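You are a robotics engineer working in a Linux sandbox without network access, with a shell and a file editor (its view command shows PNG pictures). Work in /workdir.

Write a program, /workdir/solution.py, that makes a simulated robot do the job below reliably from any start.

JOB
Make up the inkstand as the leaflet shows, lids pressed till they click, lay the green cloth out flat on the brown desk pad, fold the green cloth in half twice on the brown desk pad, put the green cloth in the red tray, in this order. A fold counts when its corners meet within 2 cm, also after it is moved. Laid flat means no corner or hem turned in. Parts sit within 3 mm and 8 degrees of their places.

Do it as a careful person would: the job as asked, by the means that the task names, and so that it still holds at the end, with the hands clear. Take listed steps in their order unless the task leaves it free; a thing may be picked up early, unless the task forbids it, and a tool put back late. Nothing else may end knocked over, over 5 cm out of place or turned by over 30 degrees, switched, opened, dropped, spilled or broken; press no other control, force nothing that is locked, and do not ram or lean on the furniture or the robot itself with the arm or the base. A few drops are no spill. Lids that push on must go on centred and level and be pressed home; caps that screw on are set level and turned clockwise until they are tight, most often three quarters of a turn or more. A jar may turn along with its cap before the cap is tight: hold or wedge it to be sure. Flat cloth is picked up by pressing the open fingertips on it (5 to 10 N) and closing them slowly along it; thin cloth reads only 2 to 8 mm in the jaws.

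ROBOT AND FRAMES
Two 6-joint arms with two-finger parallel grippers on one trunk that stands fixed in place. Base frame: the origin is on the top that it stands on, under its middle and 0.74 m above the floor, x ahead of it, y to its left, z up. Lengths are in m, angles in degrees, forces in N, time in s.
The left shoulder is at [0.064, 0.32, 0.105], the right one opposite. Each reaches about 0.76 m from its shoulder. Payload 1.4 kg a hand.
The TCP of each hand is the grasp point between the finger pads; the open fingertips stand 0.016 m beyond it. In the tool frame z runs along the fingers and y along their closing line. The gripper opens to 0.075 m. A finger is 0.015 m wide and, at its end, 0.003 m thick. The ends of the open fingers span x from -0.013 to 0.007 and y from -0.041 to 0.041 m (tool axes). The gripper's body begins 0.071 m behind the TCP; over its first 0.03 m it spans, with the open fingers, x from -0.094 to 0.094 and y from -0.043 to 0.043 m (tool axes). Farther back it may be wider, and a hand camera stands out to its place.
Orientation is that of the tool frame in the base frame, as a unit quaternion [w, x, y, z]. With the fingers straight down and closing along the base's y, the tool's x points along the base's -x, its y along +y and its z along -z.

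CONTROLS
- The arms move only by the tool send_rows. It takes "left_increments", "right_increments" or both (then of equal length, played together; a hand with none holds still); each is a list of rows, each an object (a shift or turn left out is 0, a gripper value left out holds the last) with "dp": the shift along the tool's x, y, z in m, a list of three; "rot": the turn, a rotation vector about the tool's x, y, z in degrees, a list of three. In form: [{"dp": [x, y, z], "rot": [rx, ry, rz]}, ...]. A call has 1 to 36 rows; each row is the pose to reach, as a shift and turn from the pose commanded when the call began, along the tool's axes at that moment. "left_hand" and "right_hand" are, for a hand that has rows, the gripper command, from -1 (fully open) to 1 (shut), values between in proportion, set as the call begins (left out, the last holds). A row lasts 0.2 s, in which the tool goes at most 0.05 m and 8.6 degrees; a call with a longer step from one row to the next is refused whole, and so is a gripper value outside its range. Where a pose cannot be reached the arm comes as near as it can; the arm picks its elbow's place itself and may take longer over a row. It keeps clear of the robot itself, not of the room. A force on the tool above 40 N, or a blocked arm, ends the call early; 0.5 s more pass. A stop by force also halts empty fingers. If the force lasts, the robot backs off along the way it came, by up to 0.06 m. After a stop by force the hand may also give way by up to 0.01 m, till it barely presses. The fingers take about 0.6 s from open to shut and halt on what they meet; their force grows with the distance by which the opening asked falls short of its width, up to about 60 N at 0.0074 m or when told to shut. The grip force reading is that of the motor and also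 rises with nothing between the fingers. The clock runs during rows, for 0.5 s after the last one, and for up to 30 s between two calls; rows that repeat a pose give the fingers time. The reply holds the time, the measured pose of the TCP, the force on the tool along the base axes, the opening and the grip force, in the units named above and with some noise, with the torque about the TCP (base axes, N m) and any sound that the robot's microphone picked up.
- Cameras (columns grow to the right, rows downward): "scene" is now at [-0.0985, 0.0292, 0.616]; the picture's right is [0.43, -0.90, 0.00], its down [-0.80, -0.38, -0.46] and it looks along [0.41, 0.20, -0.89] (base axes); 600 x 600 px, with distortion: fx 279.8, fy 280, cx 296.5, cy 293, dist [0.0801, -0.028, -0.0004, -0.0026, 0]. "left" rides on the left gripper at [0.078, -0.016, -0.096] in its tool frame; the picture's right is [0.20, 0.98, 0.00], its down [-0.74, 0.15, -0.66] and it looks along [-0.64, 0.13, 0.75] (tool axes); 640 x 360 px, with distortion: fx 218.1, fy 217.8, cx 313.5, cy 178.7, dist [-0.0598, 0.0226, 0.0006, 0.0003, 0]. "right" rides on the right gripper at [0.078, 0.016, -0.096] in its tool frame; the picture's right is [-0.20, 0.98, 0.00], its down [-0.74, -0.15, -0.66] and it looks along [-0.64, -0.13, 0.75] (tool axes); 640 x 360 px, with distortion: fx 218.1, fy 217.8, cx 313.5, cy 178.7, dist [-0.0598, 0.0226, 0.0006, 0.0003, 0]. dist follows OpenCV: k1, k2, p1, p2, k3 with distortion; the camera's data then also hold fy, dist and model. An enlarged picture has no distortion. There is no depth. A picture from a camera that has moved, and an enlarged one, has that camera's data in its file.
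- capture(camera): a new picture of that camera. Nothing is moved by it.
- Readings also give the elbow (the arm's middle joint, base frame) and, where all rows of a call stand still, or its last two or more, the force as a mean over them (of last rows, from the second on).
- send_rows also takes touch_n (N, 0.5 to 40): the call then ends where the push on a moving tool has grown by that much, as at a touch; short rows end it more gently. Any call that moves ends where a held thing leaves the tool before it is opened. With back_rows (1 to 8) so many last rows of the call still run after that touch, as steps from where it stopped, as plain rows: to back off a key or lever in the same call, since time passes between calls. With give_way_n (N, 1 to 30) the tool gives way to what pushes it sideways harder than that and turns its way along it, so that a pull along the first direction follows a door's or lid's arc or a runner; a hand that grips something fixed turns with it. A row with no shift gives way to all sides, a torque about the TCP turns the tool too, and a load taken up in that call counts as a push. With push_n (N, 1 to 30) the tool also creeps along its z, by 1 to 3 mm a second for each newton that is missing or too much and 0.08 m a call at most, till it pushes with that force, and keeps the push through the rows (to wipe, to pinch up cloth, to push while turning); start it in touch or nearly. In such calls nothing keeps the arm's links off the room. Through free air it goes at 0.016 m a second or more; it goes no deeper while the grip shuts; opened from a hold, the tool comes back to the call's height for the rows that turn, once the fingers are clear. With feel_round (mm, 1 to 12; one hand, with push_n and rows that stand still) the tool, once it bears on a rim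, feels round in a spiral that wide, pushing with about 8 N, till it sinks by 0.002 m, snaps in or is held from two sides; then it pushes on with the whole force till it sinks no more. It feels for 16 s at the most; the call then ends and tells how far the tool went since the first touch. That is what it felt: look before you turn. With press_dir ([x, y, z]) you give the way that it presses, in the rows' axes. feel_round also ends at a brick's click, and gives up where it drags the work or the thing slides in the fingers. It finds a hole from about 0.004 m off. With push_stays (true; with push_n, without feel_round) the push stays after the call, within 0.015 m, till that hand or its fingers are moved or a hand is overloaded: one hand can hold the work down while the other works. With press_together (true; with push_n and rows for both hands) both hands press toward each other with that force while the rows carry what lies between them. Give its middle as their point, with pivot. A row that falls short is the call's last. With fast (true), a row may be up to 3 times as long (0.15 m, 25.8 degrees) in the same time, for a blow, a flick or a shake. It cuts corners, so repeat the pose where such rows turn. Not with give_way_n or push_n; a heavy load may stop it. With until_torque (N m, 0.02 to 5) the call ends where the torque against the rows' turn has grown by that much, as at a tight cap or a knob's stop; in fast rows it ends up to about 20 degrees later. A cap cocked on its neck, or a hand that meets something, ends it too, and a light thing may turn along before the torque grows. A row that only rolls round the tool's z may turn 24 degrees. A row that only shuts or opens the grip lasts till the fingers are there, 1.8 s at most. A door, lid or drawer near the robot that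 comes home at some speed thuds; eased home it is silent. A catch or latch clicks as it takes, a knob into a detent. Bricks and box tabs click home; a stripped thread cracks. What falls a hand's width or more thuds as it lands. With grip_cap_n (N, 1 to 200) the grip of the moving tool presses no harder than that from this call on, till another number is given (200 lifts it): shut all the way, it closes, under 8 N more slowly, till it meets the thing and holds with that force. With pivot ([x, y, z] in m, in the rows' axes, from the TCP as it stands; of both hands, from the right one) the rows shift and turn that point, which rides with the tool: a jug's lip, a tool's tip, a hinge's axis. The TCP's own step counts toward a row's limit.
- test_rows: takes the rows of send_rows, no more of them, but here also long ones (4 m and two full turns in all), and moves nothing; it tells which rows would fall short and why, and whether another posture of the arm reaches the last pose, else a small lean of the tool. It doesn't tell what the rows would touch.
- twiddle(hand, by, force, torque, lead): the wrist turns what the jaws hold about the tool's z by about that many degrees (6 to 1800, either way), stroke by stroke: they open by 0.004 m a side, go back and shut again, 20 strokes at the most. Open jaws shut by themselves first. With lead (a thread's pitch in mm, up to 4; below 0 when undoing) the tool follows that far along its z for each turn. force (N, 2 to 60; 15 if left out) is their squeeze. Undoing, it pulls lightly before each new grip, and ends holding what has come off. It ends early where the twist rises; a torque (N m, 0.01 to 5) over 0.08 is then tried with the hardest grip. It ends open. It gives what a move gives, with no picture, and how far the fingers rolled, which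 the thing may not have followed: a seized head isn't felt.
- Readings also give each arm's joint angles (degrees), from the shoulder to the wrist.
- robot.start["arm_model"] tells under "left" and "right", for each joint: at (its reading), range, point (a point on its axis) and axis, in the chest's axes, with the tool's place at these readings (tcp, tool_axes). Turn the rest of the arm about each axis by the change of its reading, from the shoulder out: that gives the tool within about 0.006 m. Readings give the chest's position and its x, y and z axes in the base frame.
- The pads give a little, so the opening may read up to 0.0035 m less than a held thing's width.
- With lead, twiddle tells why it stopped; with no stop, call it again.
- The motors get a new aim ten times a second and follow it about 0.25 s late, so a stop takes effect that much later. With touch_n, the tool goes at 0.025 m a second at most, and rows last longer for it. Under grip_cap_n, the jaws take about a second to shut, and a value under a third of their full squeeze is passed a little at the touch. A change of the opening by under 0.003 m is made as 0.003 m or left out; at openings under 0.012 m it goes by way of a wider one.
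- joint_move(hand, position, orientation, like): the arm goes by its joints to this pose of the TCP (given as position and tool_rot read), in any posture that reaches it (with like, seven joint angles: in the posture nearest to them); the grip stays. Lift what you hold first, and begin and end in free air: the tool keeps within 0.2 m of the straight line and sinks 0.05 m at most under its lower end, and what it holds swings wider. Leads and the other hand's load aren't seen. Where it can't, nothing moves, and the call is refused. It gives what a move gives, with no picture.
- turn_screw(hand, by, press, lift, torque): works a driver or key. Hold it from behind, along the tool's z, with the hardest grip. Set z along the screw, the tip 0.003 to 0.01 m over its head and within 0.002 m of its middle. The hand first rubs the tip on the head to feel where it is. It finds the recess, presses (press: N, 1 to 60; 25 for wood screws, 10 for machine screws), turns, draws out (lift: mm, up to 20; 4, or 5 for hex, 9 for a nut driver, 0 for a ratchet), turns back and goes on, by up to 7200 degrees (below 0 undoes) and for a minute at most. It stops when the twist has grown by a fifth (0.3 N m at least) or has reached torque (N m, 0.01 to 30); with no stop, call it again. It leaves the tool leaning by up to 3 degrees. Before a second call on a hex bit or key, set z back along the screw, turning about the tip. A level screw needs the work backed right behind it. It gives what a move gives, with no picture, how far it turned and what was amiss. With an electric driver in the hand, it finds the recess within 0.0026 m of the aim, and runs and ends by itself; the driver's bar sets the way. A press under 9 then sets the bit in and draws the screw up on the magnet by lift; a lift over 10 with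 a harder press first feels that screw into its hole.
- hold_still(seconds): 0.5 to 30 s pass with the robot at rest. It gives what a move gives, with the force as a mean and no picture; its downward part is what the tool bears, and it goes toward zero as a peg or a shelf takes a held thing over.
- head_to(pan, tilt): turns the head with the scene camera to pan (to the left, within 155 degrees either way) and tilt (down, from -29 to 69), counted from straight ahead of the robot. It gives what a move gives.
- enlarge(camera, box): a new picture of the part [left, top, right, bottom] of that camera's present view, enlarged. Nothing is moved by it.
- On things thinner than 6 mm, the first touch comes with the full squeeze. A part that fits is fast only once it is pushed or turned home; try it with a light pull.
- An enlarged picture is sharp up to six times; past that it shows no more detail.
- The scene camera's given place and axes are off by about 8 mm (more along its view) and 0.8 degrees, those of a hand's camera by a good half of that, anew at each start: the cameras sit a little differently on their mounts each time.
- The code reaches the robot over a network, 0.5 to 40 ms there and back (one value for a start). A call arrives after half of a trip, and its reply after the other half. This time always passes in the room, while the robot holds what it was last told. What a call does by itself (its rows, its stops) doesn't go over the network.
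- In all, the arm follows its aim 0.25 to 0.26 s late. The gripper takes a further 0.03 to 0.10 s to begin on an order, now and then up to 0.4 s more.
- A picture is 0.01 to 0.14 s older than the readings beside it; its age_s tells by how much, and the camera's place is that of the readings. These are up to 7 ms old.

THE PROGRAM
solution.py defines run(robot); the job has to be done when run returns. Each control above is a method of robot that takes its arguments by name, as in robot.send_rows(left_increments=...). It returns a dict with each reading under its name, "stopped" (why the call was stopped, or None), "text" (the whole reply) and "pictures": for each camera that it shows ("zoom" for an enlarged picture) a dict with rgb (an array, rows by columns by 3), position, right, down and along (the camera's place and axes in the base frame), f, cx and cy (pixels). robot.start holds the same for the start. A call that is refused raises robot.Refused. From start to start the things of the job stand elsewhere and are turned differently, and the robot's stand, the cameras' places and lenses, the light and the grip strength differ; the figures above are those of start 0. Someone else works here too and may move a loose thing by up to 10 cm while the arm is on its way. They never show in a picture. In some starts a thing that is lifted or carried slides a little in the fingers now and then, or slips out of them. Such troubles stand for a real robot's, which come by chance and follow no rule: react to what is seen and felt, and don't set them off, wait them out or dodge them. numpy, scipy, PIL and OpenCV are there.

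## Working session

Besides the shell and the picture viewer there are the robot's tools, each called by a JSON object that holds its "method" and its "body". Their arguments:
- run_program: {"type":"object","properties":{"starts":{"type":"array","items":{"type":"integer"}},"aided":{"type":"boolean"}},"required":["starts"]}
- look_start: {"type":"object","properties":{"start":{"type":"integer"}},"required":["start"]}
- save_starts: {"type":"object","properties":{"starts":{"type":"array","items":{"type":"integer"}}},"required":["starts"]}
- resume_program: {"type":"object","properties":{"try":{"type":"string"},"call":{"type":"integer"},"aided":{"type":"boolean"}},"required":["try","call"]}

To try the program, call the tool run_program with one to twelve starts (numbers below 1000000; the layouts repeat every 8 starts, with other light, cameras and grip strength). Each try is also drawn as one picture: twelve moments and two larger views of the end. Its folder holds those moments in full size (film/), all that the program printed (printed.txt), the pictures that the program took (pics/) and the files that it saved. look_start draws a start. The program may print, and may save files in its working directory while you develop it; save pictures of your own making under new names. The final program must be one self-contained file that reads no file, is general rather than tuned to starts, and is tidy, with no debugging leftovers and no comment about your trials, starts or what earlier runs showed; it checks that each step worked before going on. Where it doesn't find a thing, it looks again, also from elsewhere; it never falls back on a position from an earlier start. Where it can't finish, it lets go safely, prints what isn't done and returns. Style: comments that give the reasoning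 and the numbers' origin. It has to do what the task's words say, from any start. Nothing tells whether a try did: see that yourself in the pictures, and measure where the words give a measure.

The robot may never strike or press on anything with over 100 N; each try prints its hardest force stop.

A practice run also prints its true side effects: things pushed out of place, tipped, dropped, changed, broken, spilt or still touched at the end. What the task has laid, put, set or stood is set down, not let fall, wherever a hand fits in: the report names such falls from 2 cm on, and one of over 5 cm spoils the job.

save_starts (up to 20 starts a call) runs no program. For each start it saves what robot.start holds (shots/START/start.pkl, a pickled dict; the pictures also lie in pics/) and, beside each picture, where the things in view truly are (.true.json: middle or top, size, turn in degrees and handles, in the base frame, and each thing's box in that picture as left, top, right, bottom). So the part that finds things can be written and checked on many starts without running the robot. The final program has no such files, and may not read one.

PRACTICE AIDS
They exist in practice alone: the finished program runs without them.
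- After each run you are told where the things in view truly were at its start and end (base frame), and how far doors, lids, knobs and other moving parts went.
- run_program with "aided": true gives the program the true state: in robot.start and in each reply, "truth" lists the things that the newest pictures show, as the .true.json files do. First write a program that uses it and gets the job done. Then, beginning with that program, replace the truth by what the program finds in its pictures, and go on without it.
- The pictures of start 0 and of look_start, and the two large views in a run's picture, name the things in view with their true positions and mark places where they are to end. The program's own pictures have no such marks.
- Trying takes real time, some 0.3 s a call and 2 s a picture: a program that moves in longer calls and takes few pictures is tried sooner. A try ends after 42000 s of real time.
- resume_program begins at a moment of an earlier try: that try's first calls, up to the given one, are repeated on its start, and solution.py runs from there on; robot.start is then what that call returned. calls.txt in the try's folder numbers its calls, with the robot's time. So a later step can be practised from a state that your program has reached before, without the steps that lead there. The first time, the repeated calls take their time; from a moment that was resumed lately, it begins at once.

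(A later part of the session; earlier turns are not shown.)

```bash
cd /workdir && cat src/f_ink.py && cat /tmp/fs.py
```

```text
# ------------------------------------------------------- inkstand: shapes

# All sizes were measured in calibrated pictures. The base's x runs along it, its rail is at +y.
BASE_TOP, BASE_SIZE = 0.024, (0.236, 0.080)
BASE_OUTLINE = np.concatenate(
    [segment([-0.118, -0.04, BASE_TOP], [0.118, -0.04, BASE_TOP], 60), arc(0, 0, BASE_TOP, 0.0128, 24, 0, -360),
     segment([0.118, -0.04, BASE_TOP], [0.118, 0.02, BASE_TOP], 16),
     segment([-0.118, 0.02, BASE_TOP], [-0.118, -0.04, BASE_TOP], 16)]
    + [polygon(rectangle(x, 0, BASE_TOP, 0.0396, 0.0396)[::-1], 10) for x in (-0.048, 0.048)]
    + [arc(x, 0, BASE_TOP, 0.0108, 24, 0, -360) for x in (-0.098, 0.098)])
BASE_BALLS = np.concatenate([chain([-0.10, y, 0.02, 0.025], [0.10, y, 0.02, 0.025], 8) for y in (-0.02, 0.02)])
RAIL = np.r_[rectangle(0, 0.034, BASE_TOP, 0.236, 0.012), rectangle(0, 0.034, 0.033, 0.236, 0.012)]  # as red as a pen
PALE_WOOD = np.array([0.8, 0.7, -0.5])  # brighter and yellower than both the holes and the desk
HOLE_FLOOR, TRAY_FLOOR = 0.012, 0.005
WORK = Plan((0.0, 0.28), (0.44, 0.80), 0.002)  # the desk beside the left arm
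# What sets a part off from its ground, as weights for the logarithms of red, green and blue.
TINTS = {'red': [1.0, -0.6, -0.4], 'blue': [-1.0, 0.1, 0.9], 'gold': [0.5, 0.5, -1.0],
         'copper': [1.0, -0.5, -0.5], 'steel': [0.0] * 3, 'glossy': [0.0] * 3}


def colours(view):
    """How surely each pixel has each colour; the ramps lie between the hues measured on the things."""
    hue, bright = hues(view, 0.8), np.log(blur(view.rgb.max(-1), 0.8) + 3)
    grey = (length(hue) < 0.4) & (bright > np.median(bright))
    a, b = np.moveaxis(hue - (commonest(hue[grey], 0.04) if grey.any() else 0), -1, 0)
    bright -= np.percentile(bright, 70)

    def ramp(value, start, end):
        return np.clip((value - start) / (end - start), 0, 1).astype(np.float32)

    lit = ramp(bright, -1.7, -1.3)
    # On its side a steel part is as grey as the desk, but striped by what it mirrors.
    stripes = ramp(ndimage.gaussian_gradient_magnitude(bright, 0.7), 0.04, 0.09) * ~grown(np.hypot(a, b) > 0.15, 1)
    return {'red': ramp(a + b, 0.15, 0.35) * ramp(a, 0.15, 0.3) * lit, 'blue': ramp(b - a, 0.2, 0.35) * lit,
            'gold': ramp(-b - a, 0.25, 0.45) * lit, 'copper': ramp(a, 0.35, 0.48) * ramp(a + b, 0.45, 0.25) * lit,
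            'dark': ramp(bright, -0.5, -1.0), 'steel': ramp(np.hypot(a, b), 0.35, 0.2) * ramp(bright, -0.6, -0.2),
            'striped': blur(stripes * (bright > -1), 5)}


class Part:
    """A part of the inkstand: its shape (in mm), where it is and where it belongs.

    slot is its place along the base; host is the part that it goes on or in, if not the base.
    """

    def __init__(self, kind, colour, slot, host=None):
        self.kind, self.colour, self.slot, self.host = kind, colour, slot, host
        self.name = '%s %s' % (colour, kind)
        self.where, self.stood, self.seated, self.upset = None, None, False, False
        self.entry, self.home = BASE_TOP, HOLE_FLOOR  # heights of its foot on entering and when home
        self.on_top, self.beneath = [], []  # inner edges that show besides its outline, from either end
        self.brass = lathe((1, 9))  # a neck or nib, which tells its ends apart; else a speck within
        # Each sign is a colour, whether it must or must not show, and the points where.
        if kind == 'inkwell':
            self.width, self.height, self.grasp = 0.038, 0.043, 0.017
            self.body = np.r_[rectangle(0, 0, 0, 0.0374, 0.0374), rectangle(0, 0, 0.0338, 0.0374, 0.0374)]
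            self.brass = lathe((9.75, 34), (9.75, 41.3))
            self.on_top = [self.brass, lathe((6.9, 43.1))]
            self.signs = [(colour, 1, lathe((16, 4), (16, 30))), (colour, 0, lathe((5, 41))), (colour, 0, lathe((42, 17)))]
        elif kind == 'lid':
            self.width, self.height, self.grasp = 0.028, 0.019, 0.0035
            self.body = lathe((13.9, 0), (13.9, 14.3), (11, 16.6), (6, 18.3), (1, 19))
            self.beneath = [lathe((13.9, 0)), lathe((10.4, 0))]
            self.signs = [(colour, 1, lathe((11, 3), (11, 13), (4, 10))), (colour, 0, lathe((24, 9)))]
            self.entry, self.home = HOLE_FLOOR + 0.043, HOLE_FLOOR + 0.034
        elif kind == 'socket':
            self.width, self.height, self.grasp = 0.020, 0.034, 0.017
            self.body = lathe((9.4, 0), (10, 3), (10, 34))
            self.on_top, self.beneath = [lathe((10, 34)), lathe((6, 34))], [lathe((9.4, 0))]
            self.signs = [(colour, 1, lathe((8.2, 34))), ('dark', 1, lathe((4, 34)))]
        elif kind == 'shaker':
            self.width, self.height, self.grasp = 0.024, 0.045, 0.021
            self.body = lathe((11.4, 0), (11.9, 2), (11.9, 40), (8.4, 44.8))
            self.beneath = [lathe((11.4, 0))]
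            self.signs = [(colour, 1, lathe((9, 4), (9, 22), (8, 40))), (colour, 0, lathe((22, 22)))]
        else:
            self.width, self.height, self.grasp = 0.012, 0.122, 0.062
            self.body = lathe((5.5, 32), (6, 42), (6, 100), (3.1, 122))  # what shows above a hole
            self.brass = lathe((1.3, 0), (4.4, 9), (5, 24))
            self.signs = [(colour, 1, lathe((3, 45), (3, 70), (3, 95), (1, 115))), (colour, 0, lathe((16, 55), (14, 100)))]
            self.entry, self.home = HOLE_FLOOR + 0.034, HOLE_FLOOR + 0.006

    def balls(self, where=(0, 0, 0)):
        radius = min(self.width / 2, 0.009)
        spots = rectangle(0, 0, 0, *[self.width - 2 * radius] * 2) * (1.1 if self.kind == 'inkwell' else 0.75)
        levels = np.linspace(radius, self.height - radius, 2 + int(self.height / 0.02))
        return np.c_[placed(np.concatenate([at(spots, z) for z in levels]), where), np.full(4 * len(levels), radius)]

    def grasp_at(self, where):
        return placed([0, 0, self.grasp], where)

    def likeness(self, view, shades, spots):
        """From 0 to 1, how much the picture looks as if the part stood on each of these spots."""
        score = 1.0
        for colour, wanted, points in self.signs:
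            uv = view.project(spots[..., None, :] + points[::6])
            share = sample(shades[colour], uv) * view.inside(uv)
            score = score * (share.mean(-1) ** 2 if wanted else 1 - share.mean(-1))
        return score

    def fit(self, view, hidden, where, sd, frame=None):
        """Lay the part's edges on a picture, starting from a place, which may count from a frame (p, R).

        A pen with a frame is in the hand or among the other parts, where any change of colour is taken for its edge.
        """
        (p, R), (foot, axes) = frame or pose_of([0, 0, 0]), pose_of(where)
        eye = ((view.p - p) @ R - foot) @ axes  # an end counts as seen from 10 degrees off its plane
        inner = self.on_top if unit(eye - self.height * UP)[2] > 0.17 else self.beneath if unit(eye)[2] < -0.17 else []
        edges = [(self.colour, self.body)] + [('glossy', edge) for edge in inner]
        if frame and self.kind == 'pen':
            edges = [('glossy', np.r_[self.brass, self.body])]

        def pixels(points, x):
            return view.project(placed(points, x) @ R.T + p)

        outline = np.concatenate([contour(body, pixels(body, where), 48) for _, body in edges])
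        tints = np.repeat([TINTS[colour] for colour, _ in edges], 48, 0)
        return EdgeFit(view, lambda x: pixels(outline, x), where, np.diag(np.square(sd)), tints, hidden, 0.3)

    def sightings(self, view, hidden):
        """Fits of parts like this one that stand in a picture; where it is expected, less proof will do."""
        shades = {colour: shade * (1 - hidden) for colour, shade in colours(view).items()}
        score, found = blur(self.likeness(view, shades, at(WORK.xy, TRAY_FLOOR)), 0.7), []
        square, lean = self.kind == 'inkwell', 2.5 if self.kind == 'pen' else 0.01  # pens have play in their holes
        sd = np.array([0.002, 0.002, 10 if square else 0.01, 0.0002, lean, lean])
        for _ in range(3):
            spot, sure = WORK.xy[np.unravel_index(score.argmax(), score.shape)], score.max()
            if sure < 0.08:
                break
            score[length(WORK.xy - spot) < 0.025] = 0
            fit = max((self.fit(view, hidden, [*spot, yaw, TRAY_FLOOR, 0, 0], sd)
                       for yaw in ((0, 30, 60) if square else (0,))), key=lambda fit: fit.count)
            free = np.r_[1, 1, 1, 1, [length(fit.x[4:]) > 2] * 2]  # a pen stands upright, or leans by 3 degrees or more
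            fit = self.fit(view, hidden, fit.x * free, sd * free * 0.5)
            expected = self.where is not None and length(self.where[:2] - fit.x[:2]) < 0.01
            if fit.share + sure < 1.0: LOG('   sight', self.name, fit.x[:3], 'sure %.2f share %.2f' % (sure, fit.share), expected, ERR(self, fit.x))
            if fit.share + sure > (0.6 if expected else 0.9) and fit.found.mean() > (0.35 if expected else 0.5):
                found.append(fit)
        return found

    def lying(self, x):
        """The place of the part on its side, from its middle (x, y, z) and the heading and slope toward its top."""
        tilts = (90 - x[4]) * toward(x[3] + 90)
        foot = x[:3] - turn([*tilts, 0]) @ self.body.mean(0)
        return np.r_[foot[:2], x[3], foot[2], tilts]

    def examine(self, view, hidden, spot):
        """The part's place on this spot: on its foot, on its head or on its side, whichever fits a close view best."""
        guesses = [np.r_[spot[:2], 0, spot[2], 0, 0], np.r_[spot[:2], 0, spot[2] + self.height, 0, 180]]
        guesses += [self.lying(np.r_[spot + self.width / 2 * UP, way, 0]) for way in range(0, 360, 15)]
        fits = [self.fit(view, hidden, guess, [0.004, 0.004, 0.01, 0.002, 3, 3]) for guess in guesses]
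        for fit in sorted(fits, key=lambda fit: -fit.clarity)[:1]: DEBUG_FIT('examine', fit); LOG('examine', [round(f.clarity) for f in fits], fit.x, TRUE(self)); DUMP('exam', view, hidden=hidden > 0, spot=spot, kind=(self.kind, self.colour), truth=TRUE(self))
        return max(fits, key=lambda fit: fit.clarity).x

    def find_fallen(self, sights):
        """Where the part's colour shows in all these (view, hidden); a pen or well is then laid on its side to fill it."""
        sights = [(view, {colour: (shade - 0.3) * (1 - hidden) for colour, shade in colours(view).items()}, hidden)
                  for view, hidden in sights]
        cells, total = np.stack([at(WORK.xy[20:], self.width / 2 + z) for z in np.arange(0, 0.035, 0.005)]), 0.0
        for view, votes, hidden in sights:
            uv, shade = view.project(cells), votes['striped' if self.kind == 'socket' else self.colour] - 0.3 * hidden
            total += sample(shade - blur(shade, 25), uv) * view.inside(uv)
        middle = cells[largest(total > 0.6 * total.max(), total)].mean(0); LOG('middle', middle, total.max())
        if self.beneath:
            return np.r_[middle[:2], 0, middle[2] - self.width / 2, 0, 0]
        body = self.body[::1 + len(self.body) // 60]
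        halo = body + 0.008 * unit(body * [1, 1, 0]) + 0.008 * np.sign(body - body.mean(0)) * UP

        def score(x):
            total = 0.0
            for view, votes, _ in sights:
                filled, brass, near = (silhouette(view, placed(points, self.lying(x)))
                                       for points in (body, self.brass[::4], halo))
                pixels = (votes[self.colour][filled].sum() + 2 * votes['gold'][brass & ~filled].sum()
                          - votes[self.colour][near & ~filled].clip(0).sum())
                total += pixels * ((x[:3] - view.p) @ view.R[:, 2] / view.f[0]) ** 2
            return total / (self.width * self.height)

        rng, found = np.random.default_rng(0), []
        way = max(range(0, 180, 10), key=lambda way: score(np.r_[middle, way, 0]))
        for x in (np.r_[middle, way, 0], np.r_[middle, way + 180, 0]):
            best = score(x)
            for scale in np.geomspace(1, 0.1, 250):
                tried = x + scale * rng.normal(size=5) * [0.005, 0.005, 0.004, 8, 5]
                best, x = max((best, x), (score(tried), tried), key=lambda option: option[0])
            found.append((best, x))
        LOG('fallen', self.name, [(round(float(best), 2), x) for best, x in found])
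        best, x = max(found, key=lambda option: option[0])
        if best < 0.5:
            raise Trouble('the %s is not to be found' % self.name)
        return self.lying(x)
exec(open('/workdir/tools/lib.py').read())
LOG=lambda *a: print('   ',*a) if a[0]=='middle' else None
B={'86':None}
for run,name,vs,hs,tr in pickle.load(open('/tmp/fallen.pkl','rb')):
    if 'lid' in name or name=='blue pen': continue
    if run=='205': base=np.array([0.112,0.539,93,0,0,0])
    else: base=pickle.load(open(sorted(glob.glob('/workdir/runs/113_start%s/mark_ink*.pkl'%run))[-1],'rb'))['extra']['ink'][1]
    S=[]
    for vd,h in zip(vs,hs):
        v=View.__new__(View); v.__dict__=vd; v.rgb=v.rgb.astype(np.float32); h=h.astype(np.float32)
        if 'socket' in name:
            h=np.maximum(h,behind(v,FOOT_PLATE,0.015)); h=np.maximum(h,silhouette(v,placed(np.r_[rectangle(0,0,0,0.256,0.1),rectangle(0,0,BASE_TOP,0.246,0.09)],base))).astype(np.float32)
        S.append((v,h))
    p=Part(*name.split()[::-1],0); w=p.find_fallen(S); print(run,name,tr[-1],placed([0,0,p.height/2],w),w[4:])
```

```bash
cd /workdir && cat src/n_cloth.py && cat src/exp_cloth.txt src/exp_drop.txt && cat tools/b.sh
```

```text
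# --------------------------------------------------------- handling cloth

SCOOP_TILT = 50  # degrees from upright, as far as the hand's body allows


def scooping(arm, flip=0.0):
    """The tilt of a hand that has scooped up an edge and turned it over by this share of half a turn.

    The left wrist runs out of roll first, and makes up for it by leaning.
    """
    return (20 * flip, -SCOOP_TILT + 5 * flip, -135 * flip) if arm.side == 'left' else (0, SCOOP_TILT, 175 * flip)


def sole(R):
    """From the TCP to the middle of the line on which the ends of the fingers bear."""
    return R @ [np.interp(-R[2, 0], [-0.09, 0.09], [HEEL, TOE]), 0, TIP]


def standing(point, R):
    return np.asarray(point, float) - sole(R), R


def compromise(wishes, before=None, beside=None):
    """Turns (rotation vectors) away from the wished poses that give the arms room, and the poses then.

    wishes gives each arm's (point, R); the turns are kept small and near to those before.
    A single arm makes room for the other as it stands, or for the posture beside that it is to take.
    """
    idle = [beside or arm.other.posture for arm in wishes if arm.other not in wishes]
    before = np.zeros(3 * len(wishes)) if before is None else before

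    @functools.lru_cache(None)
    def posture(arm, *vector):
        return Posture(arm, standing(wishes[arm][0], turn(vector) @ wishes[arm][1]))

    def postures(x):
        return [posture(arm, *vector) for arm, vector in zip(wishes, x.reshape(-1, 3))]

    def room(x):
        both = postures(x)
        return np.concatenate([each.room for each in both] + [[Posture.apart(*both, *idle)]])

    def misfit(x):
        return np.r_[x / 40, (x - before) / 60, np.logaddexp(0, 5 * (0.8 - room(x)))]

    x, rng = descend(misfit, before), np.random.default_rng(0)
    for _ in range(12):
        if room(x).min() < 0.7:  # caught in a corner
            x = min(x, descend(misfit, before + rng.normal(0, 15, len(x))), key=lambda x: length(misfit(x)))
    if room(x).min() < 0.6: LOG('tight', [w[0] for w in wishes.values()], x.round(), np.argmin(room(x)), 'room %.2f' % room(x).min())
    if room(x).min() < 0.4:
        raise Trouble('the arms have no room')
    return x, [each.pose for each in postures(x)]


def carry(rig, routes, step=0.025, beside=None):
    """Lead the fingertips along routes of (x, y, z, yaw) and maybe a new tilt, leaning no more than the arms need."""
    routes = {arm: np.array([[*station, *arm.tilt][:7] for station in [[*arm.spot, arm.yaw], *route]], float)
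              for arm, route in routes.items()}
    counts = np.max([length(np.diff(route, axis=0) / ([0.03, 0.03, 0.04] + 4 * [20])) for route in routes.values()], 0)
    fine = [np.concatenate([np.linspace(a, b, int(n) + 2)[1:] for a, b, n in zip(route, route[1:], counts)])
            for route in routes.values()]
    turns = np.concatenate([turn_of(arm.goal[1] @ down(arm.yaw, *arm.tilt).T) for arm in routes])
    stations = []
    for points in zip(*fine):
        turns, poses = compromise({arm: (p[:3], down(*p[3:])) for arm, p in zip(routes, points)}, turns, beside)
        stations.append(poses)
    for arm, route in routes.items():
        arm.yaw, *arm.tilt = route[-1, 3:]
    return rig.travel(dict(zip(routes, zip(*stations))), step, free=False)


def carry_between(rig, way, step=0.025):
    """Lead both hands as one through stations of (x, y, z, span, turn): their middle, distance and turn from y."""
    now = wrap(heading(rig.left.spot - rig.right.spot) - 90)
    return carry(rig, {arm: [[*([x, y] + k * span / 2 * toward(turned + 90)), z, arm.yaw + turned - now,
                              *(scooping(arm, *flip) if flip else ())] for x, y, z, span, turned, *flip in way]
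                       for arm, k in ((rig.left, 1), (rig.right, -1))}, step)


def shift(rig, moves, step=0.012, beside=None):
    return carry(rig, {arm: [[*(arm.spot + move), arm.yaw]] for arm, move in moves.items()}, step, beside)


def lift_off(rig, arms):
    shift(rig, {arm: 0.05 * UP for arm in arms}, 0.02)


class Stance:
    """A way for a hand to stand on the cloth, with one open fingertip on outer and the other toward a heading.

    On spread cloth the inner finger stays (meet 1), so that the rest lies as it was seen;
    on a heap the fingers meet halfway (meet 0), or they would dig into more layers.
    """

    def __init__(self, arm, outer, direction, pitch, meet, cost):
        self.arm, self.pitch, self.meet = arm, pitch, meet
        self.spot, self.ridge = (outer + share * GATHER / 2 * toward(direction) for share in (1, 1 + meet))
        self.yaw = arm.outward(self.spot) + wrap(direction + 90 - arm.outward(self.spot), 180)
        self.inner, R = np.sign(toward(self.yaw + 90) @ toward(direction)), down(self.yaw, pitch)
        self.open = Posture(arm, standing(at(self.spot, -0.005), R), GATHER)
        self.shut = Posture(arm, standing(at(self.ridge, -0.005), R), 0.0)
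        room = min(min(each.room.min(), each.apart(arm.other.posture) - 0.5) for each in (self.open, self.shut))
        self.cost = cost + (pitch / 60) ** 2 + 4 * max(0, 1.2 - room)
        if arm.side == 'left':  # folded up beside its foot, this arm mostly fails to raise a ridge
            self.cost += np.interp(self.spot[0], [0.13, 0.2], [2, 0])


def stances_on(arm, patch, i, way):
    """Stances for pinching an end of a hem. A ridge forms most surely across a hem, least so on the bias."""
    corner = patch.angles(0.03)[i] < 150
    outer, inner = patch.along_hem(i + (0 if corner else 6 * way), way)
    along = heading(inner - outer)
    choices = [(along, patch.bulge(i, way) / 0.005), (along + 90 * way, 1.0)]
    if corner:
        across = wrap(heading(patch.along_hem(i, -way)[1] - outer) - along)
        choices[1:] = [(along + np.clip(across, -95, 95), 0.6 + patch.bulge(i, -way) / 0.01), (along + across / 2, 1.0)]
    meet = int(patch.area > HEAP)
    best = [min((Stance(arm, outer, direction, pitch, meet, cost) for pitch in range(-32, 50, 8)), key=lambda each: each.cost)
            for direction, cost in choices]
    return [each for each in best if each.cost < 3.5]


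def set_down(rig, wishes, force):
    poses = dict(zip(wishes, compromise(wishes)[1]))
    for arm, pose in poses.items():
        arm.go(*pose, opening=arm.opening)
    low = compromise({arm: (at(point, 0.007), R) for arm, (point, R) in wishes.items()})[1]
    rig.travel({arm: [standing(at(point, z), R if arm.opening > 0.01 else pose[1]) for z in (0.025, 0.007)]
                for (arm, (point, R)), pose in zip(wishes.items(), low)}, 0.015)
    for arm in wishes:
        press(arm, force)


def work_fingers(rig, arms, opening, meet, step, rest=0, cap=200):
    """Open or shut pressing fingers; meet 1 keeps the inner one still, 0 their middle.

    They go in steps, because a lower layer of cloth only follows fingers that are slow.
    """
    starts = {arm: (*arm.goal, arm.opening) for arm in arms}
    steps = max(1, int(np.ceil(max(abs(arm.opening - opening) for arm in arms) / step)))
    for share in np.arange(1, steps + 1) / steps:
        closed = {arm: share * (start[2] - opening) for arm, start in starts.items()}
        poses = {arm: [(p + meet * arm.inner * R[:, 1] * closed[arm] / 2, R)] for arm, (p, R, _) in starts.items()}
        openings = {arm: start[2] - closed[arm] for arm, start in starts.items()}
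        for _ in range(3):
            try:
                rig.play(poses, openings, rest=rest, free=False, grip_cap_n=cap)
                break
            except Trouble:  # a ridge that collapses between the fingers is taken for a thing lost
                pass


def pinch(stance):
    """Press the open fingertips on the cloth, shut them on a ridge of it and raise that a little."""
    arm = stance.arm
    arm.yaw, arm.tilt, arm.inner, arm.opening = stance.yaw, (stance.pitch, 0, 0), stance.inner, GATHER
    if not arm.rig.rehearsing: LOG('stance', arm.side, stance.spot, 'cost %.2f yaw %.0f pitch %.0f' % (stance.cost, stance.yaw, stance.pitch))
    set_down(arm.rig, {arm: (at(stance.spot, 0.08), stance.open.pose[1])}, 7)
    work_fingers(arm.rig, [arm], 0.012, stance.meet, 0.012)
    work_fingers(arm.rig, [arm], NIP, 0, 0.012, cap=15)  # so small an opening is only met by a hand at rest
    arm.move(arm.goal[0] + 0.015 * UP, step=0.004)
    if not arm.rig.rehearsing: LOG('pinched', arm.width, arm.SQ)
    check_hold([arm])


def stroke_corner(rig, corner, inward, bluntness):
    """Open a corner that a crease keeps turned over: one finger holds the cloth, the other sweeps out over it.

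    The hand leans by 3 degrees, so that the sweeping finger lifts off; else it drags the cloth along.
    """
    outer = corner + (bluntness + 0.018 - GATHER) * toward(inward)
    stance = min((Stance(arm, outer, inward, pitch, 1, 0) for arm in rig.arms for pitch in range(-32, 50, 8)),
                 key=lambda each: each.cost)
    arm, R = stance.arm, turn(at(3 * toward(inward + 90), 0)) @ stance.shut.pose[1]
    arm.yaw, *arm.tilt = *angles_of(R), 0
    arm.inner, arm.opening = stance.inner, 0.004; LOG('stroke', arm.side, corner, bluntness, stance.cost)
    set_down(rig, {arm: (at(stance.ridge, 0.04), R)}, 5)
    work_fingers(rig, [arm], bluntness + 0.03, 1, 0.01)
    lift_off(rig, [arm])


def holds(arm):
    return arm.opening < 2 * NIP and arm.width > EMPTY


def check_hold(arms):
    if not all(map(holds, arms)):
        raise Trouble('a hand does not hold the cloth')


def let_go(rig, arms, opening=0.04):
    rig.play({arm: [arm.goal] * 3 for arm in arms}, {arm: opening for arm in arms}, rest=0)
    lift_off(rig, arms)


def slide(rig, spots, pivot, goal, angle):
    """Press the hands on their spots of the cloth and draw it over the desk.

    Its point pivot comes to the goal while it turns by the angle. The hands lean from the start as
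    they must at the end, and part a little, which keeps the cloth between them taut. The soft
    wrists trail; part of that is made up for, and the rest they catch up as they slowly ease off.
    """
    for arm, spot in spots.items():
        arm.yaw, arm.tilt, arm.opening = arm.outward(spot) - angle / 2, (0, 0, 0), 0.004
    places = np.linspace([*pivot, 0], [*goal, angle], 2 + int(abs(angle) / 12))
    for where in places[[-1, 0]]:
        wishes = {arm: (placed(at(spot - pivot, 0), where), down(arm.yaw + where[2], *arm.tilt)) for arm, spot in spots.items()}
        for arm, (_, R) in zip(spots, compromise(wishes)[1]):
            arm.yaw, *arm.tilt = *angles_of(rot('z', -where[2]) @ R), 0
    set_down(rig, {arm: (at(spot, 0.04), down(arm.yaw, *arm.tilt)) for arm, spot in spots.items()}, 6); f0 = [(arm.spot - at(spots[arm], 0)) * 1000 for arm in spots]
    middle = np.mean(list(spots.values()), 0)
    carry(rig, {arm: [[*placed(at(spot - pivot + 0.003 * unit(spot - middle), arm.spot[2] - 0.001), where), arm.yaw + where[2]]
                      for where in places[1:]] for arm, spot in spots.items()}, 0.008); f1 = [np.r_[(arm.read[0] - arm.aim[0])[:2] * 1000, arm.force[2]] for arm in spots]
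    lags = {arm: at(0.6 * (arm.aim[0] - arm.read[0]), 0) for arm in spots}
    shift(rig, lags, 0.002)
    shift(rig, {arm: at(-lag / 2, 0.005) for arm, lag in lags.items()}, 0.001)
    lift_off(rig, spots); LOG('   slide', *np.round(f0), '|', *np.round(f1), [np.round(arm.tilt) for arm in spots])


def scoop(rig, sides):
    """Take the cloth by its faces where it juts over the desk's edge; sides gives each hand's y of its edge.

    The lower finger dives past the edge, reaches 25 mm under all layers, rises with them and moves a little
    way in over the desk.
    """
    width = np.ptp(list(sides.values()))  # on narrow cloth the upper fingers would meet
    opening, under = np.interp(width, [0.15, 0.18], [0.06, FULL_OPENING]), min(0.025, (width - 0.098) / 2)
    for arm in sides:
        arm.yaw, arm.tilt, arm.opening = 0.0, scooping(arm), opening
    wishes = {arm: (np.array([rig.brink + 0.02, y, 0.02]), down(0, *arm.tilt)) for arm, y in sides.items()}
    stations = {}
    for (arm, y), (_, R) in zip(sides.items(), compromise(wishes)[1]):
        arm.inner = -np.sign(R[2, 1])
        toe, slant = R @ [0.007, arm.inner * opening / 2, TIP], min(0, R[0, 2] / R[2, 2])
        stations[arm] = [([rig.brink + x + slant * min(z, 0), y + MIRROR[arm.side] * inward, z] - toe, R) for x, inward, z in
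                         [(0.012, -0.018, 0.015), (0.008, -0.012, -0.026), (0.005, under, -0.033), (0.003, under, 0.004),
                          (-0.002, under, 0.004)]]
        arm.go(*stations[arm].pop(0), opening=opening)
    rig.travel({arm: way[:2] for arm, way in stations.items()}, 0.008); ims = [HANDS(rig)]
    rig.travel({arm: way[2:] for arm, way in stations.items()}, 0.008); ims += [HANDS(rig)]
    work_fingers(rig, list(sides), 0.0, 1, 0.016, 1); ims += [HANDS(rig)]; SAVE('scoop', np.hstack(ims))
    LOG('scoop', [arm.width for arm in sides])
    check_hold(sides)


def slip_out(rig, arms):
    """Let go of scooped cloth; the lower fingers leave sideways, so that their pulls cancel."""
    for arm in arms:
        arm.inner = -np.sign(arm.goal[1][2, 1])
    work_fingers(rig, arms, 0.02, 1, 0.02, 1)
    shift(rig, {arm: at(-MIRROR[arm.side] * 0.035 * toward(arm.yaw + 90), 0.003) for arm in arms})
    lift_off(rig, arms)


def put_down(rig):
    """After a mishap, lay whatever hangs from the hands on the pad, and free them."""
    holding = [arm for arm in rig.arms if holds(arm) and arm.tips[2] > 0.04]
    withdraw(rig, [arm for arm in rig.arms if arm not in holding])
    if holding:
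        move = rig.model['pad'][:2] + [0.08, -0.04] - np.mean([arm.spot[:2] for arm in holding], 0)
        with contextlib.suppress(Trouble):
            shift(rig, {arm: at(move, max(0, 0.15 - arm.spot[2])) for arm in holding}, 0.025)
        with contextlib.suppress(Trouble):
            shift(rig, {arm: (0.012 - arm.spot[2]) * UP for arm in holding}, 0.025)
            if holding[0].opening < NIP / 2:
                slip_out(rig, holding)
        withdraw(rig, holding)


def withdraw(rig, arms):
    """Open the hands and take them aside; an arm that is in the other's way gets a second turn."""
    for arm in 2 * list(arms):
        with contextlib.suppress(Trouble):
            if arm.opening < 0.03:
                arm.grip(0.03)
        with contextlib.suppress(Trouble):
            if arm.tips[2] < 0.045:
                arm.move(arm.goal[0] + (0.06 - arm.tips[2]) * unit(UP - arm.goal[1][:, 2]))
        with contextlib.suppress(Trouble):
            step_aside(rig, [arm])
CAP[0] = 560
def make_up(self):
    self.survey(self.parts)
    del self.rig.obstacles['parts tray']
    self.study_base()
    for part in self.parts: self.note(part, None)
    self.rig.obstacles.pop('heap', None)
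    self.rig.obstacles['parts tray'] = beside_pad(self.rig, 0.04)
    self.rig.obstacles['base'] = carried(BASE_BALLS, pose_of(self.base))
    for part in self.parts[-2:]: self.note(part, part.stood)
    step_aside(self.rig)
Inkstand.make_up = make_up
_HANDS = HANDS
def HANDS(rig):
    LOG('   hands', *[np.r_[(a.read[0] - a.aim[0]) * 1000, a.force].round(1) for a in rig.arms])
    return _HANDS(rig)
_over = Inkstand.come_over; DROPPED = set()
def come_over(self, part):
    rng = np.random.default_rng(START() * 10 + self.parts.index(part))
    if part not in DROPPED and part.kind != 'inkwell' and (part.kind != 'pen' or rng.random() < 0.5):
        DROPPED.add(part); arm = self.arm
        way = arm.way(*arm.raised(self.bearing(part, at(self.seat(part, 0), 0)), 0.08)); k = int(rng.random() ** 2 * len(way) * 0.8)
        if k: arm.follow(way[:k])
        LOG('DROP', part.name, k, len(way)); arm.follow(way[k:k + 2], part.width + 0.006); arm.grip(0.0)
        raise Trouble('dropped')
    return _over(self, part)
Inkstand.come_over = come_over
def main(robot):
    rig = Rig(Spy(robot)); calibrate(rig); I = Inkstand(rig); CAP[0] = 1500
    I.survey(I.parts); del rig.obstacles['parts tray']; I.study_base()
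    for part in I.parts:
        if part.host and not part.host.seated: continue
        for k in range(4):
            try:
                I.pick(part); I.place(part); LOG('RESULT', part.name, 'ok', k); break
            except MISHAPS as trouble:
                SAVE('trouble', I.arm.look().rgb); MARK(rig, 'ink%d' % _calls[0], ink=([(p.where, p.seated, p.stood) for p in I.parts], I.base))
                LOG('TROUBLE', trouble, WHERE(trouble), I.arm.width, TRUE(part)); part.upset = True
                with contextlib.suppress(Trouble): I.back_off(part)
        else: LOG('RESULT', part.name, 'FAILED')
#!/bin/bash
cd /workdir/src; cat [a-y]_*.py dbg.py ${1:-exp.py} > ../solution.py; python3 -m py_compile ../solution.py
```

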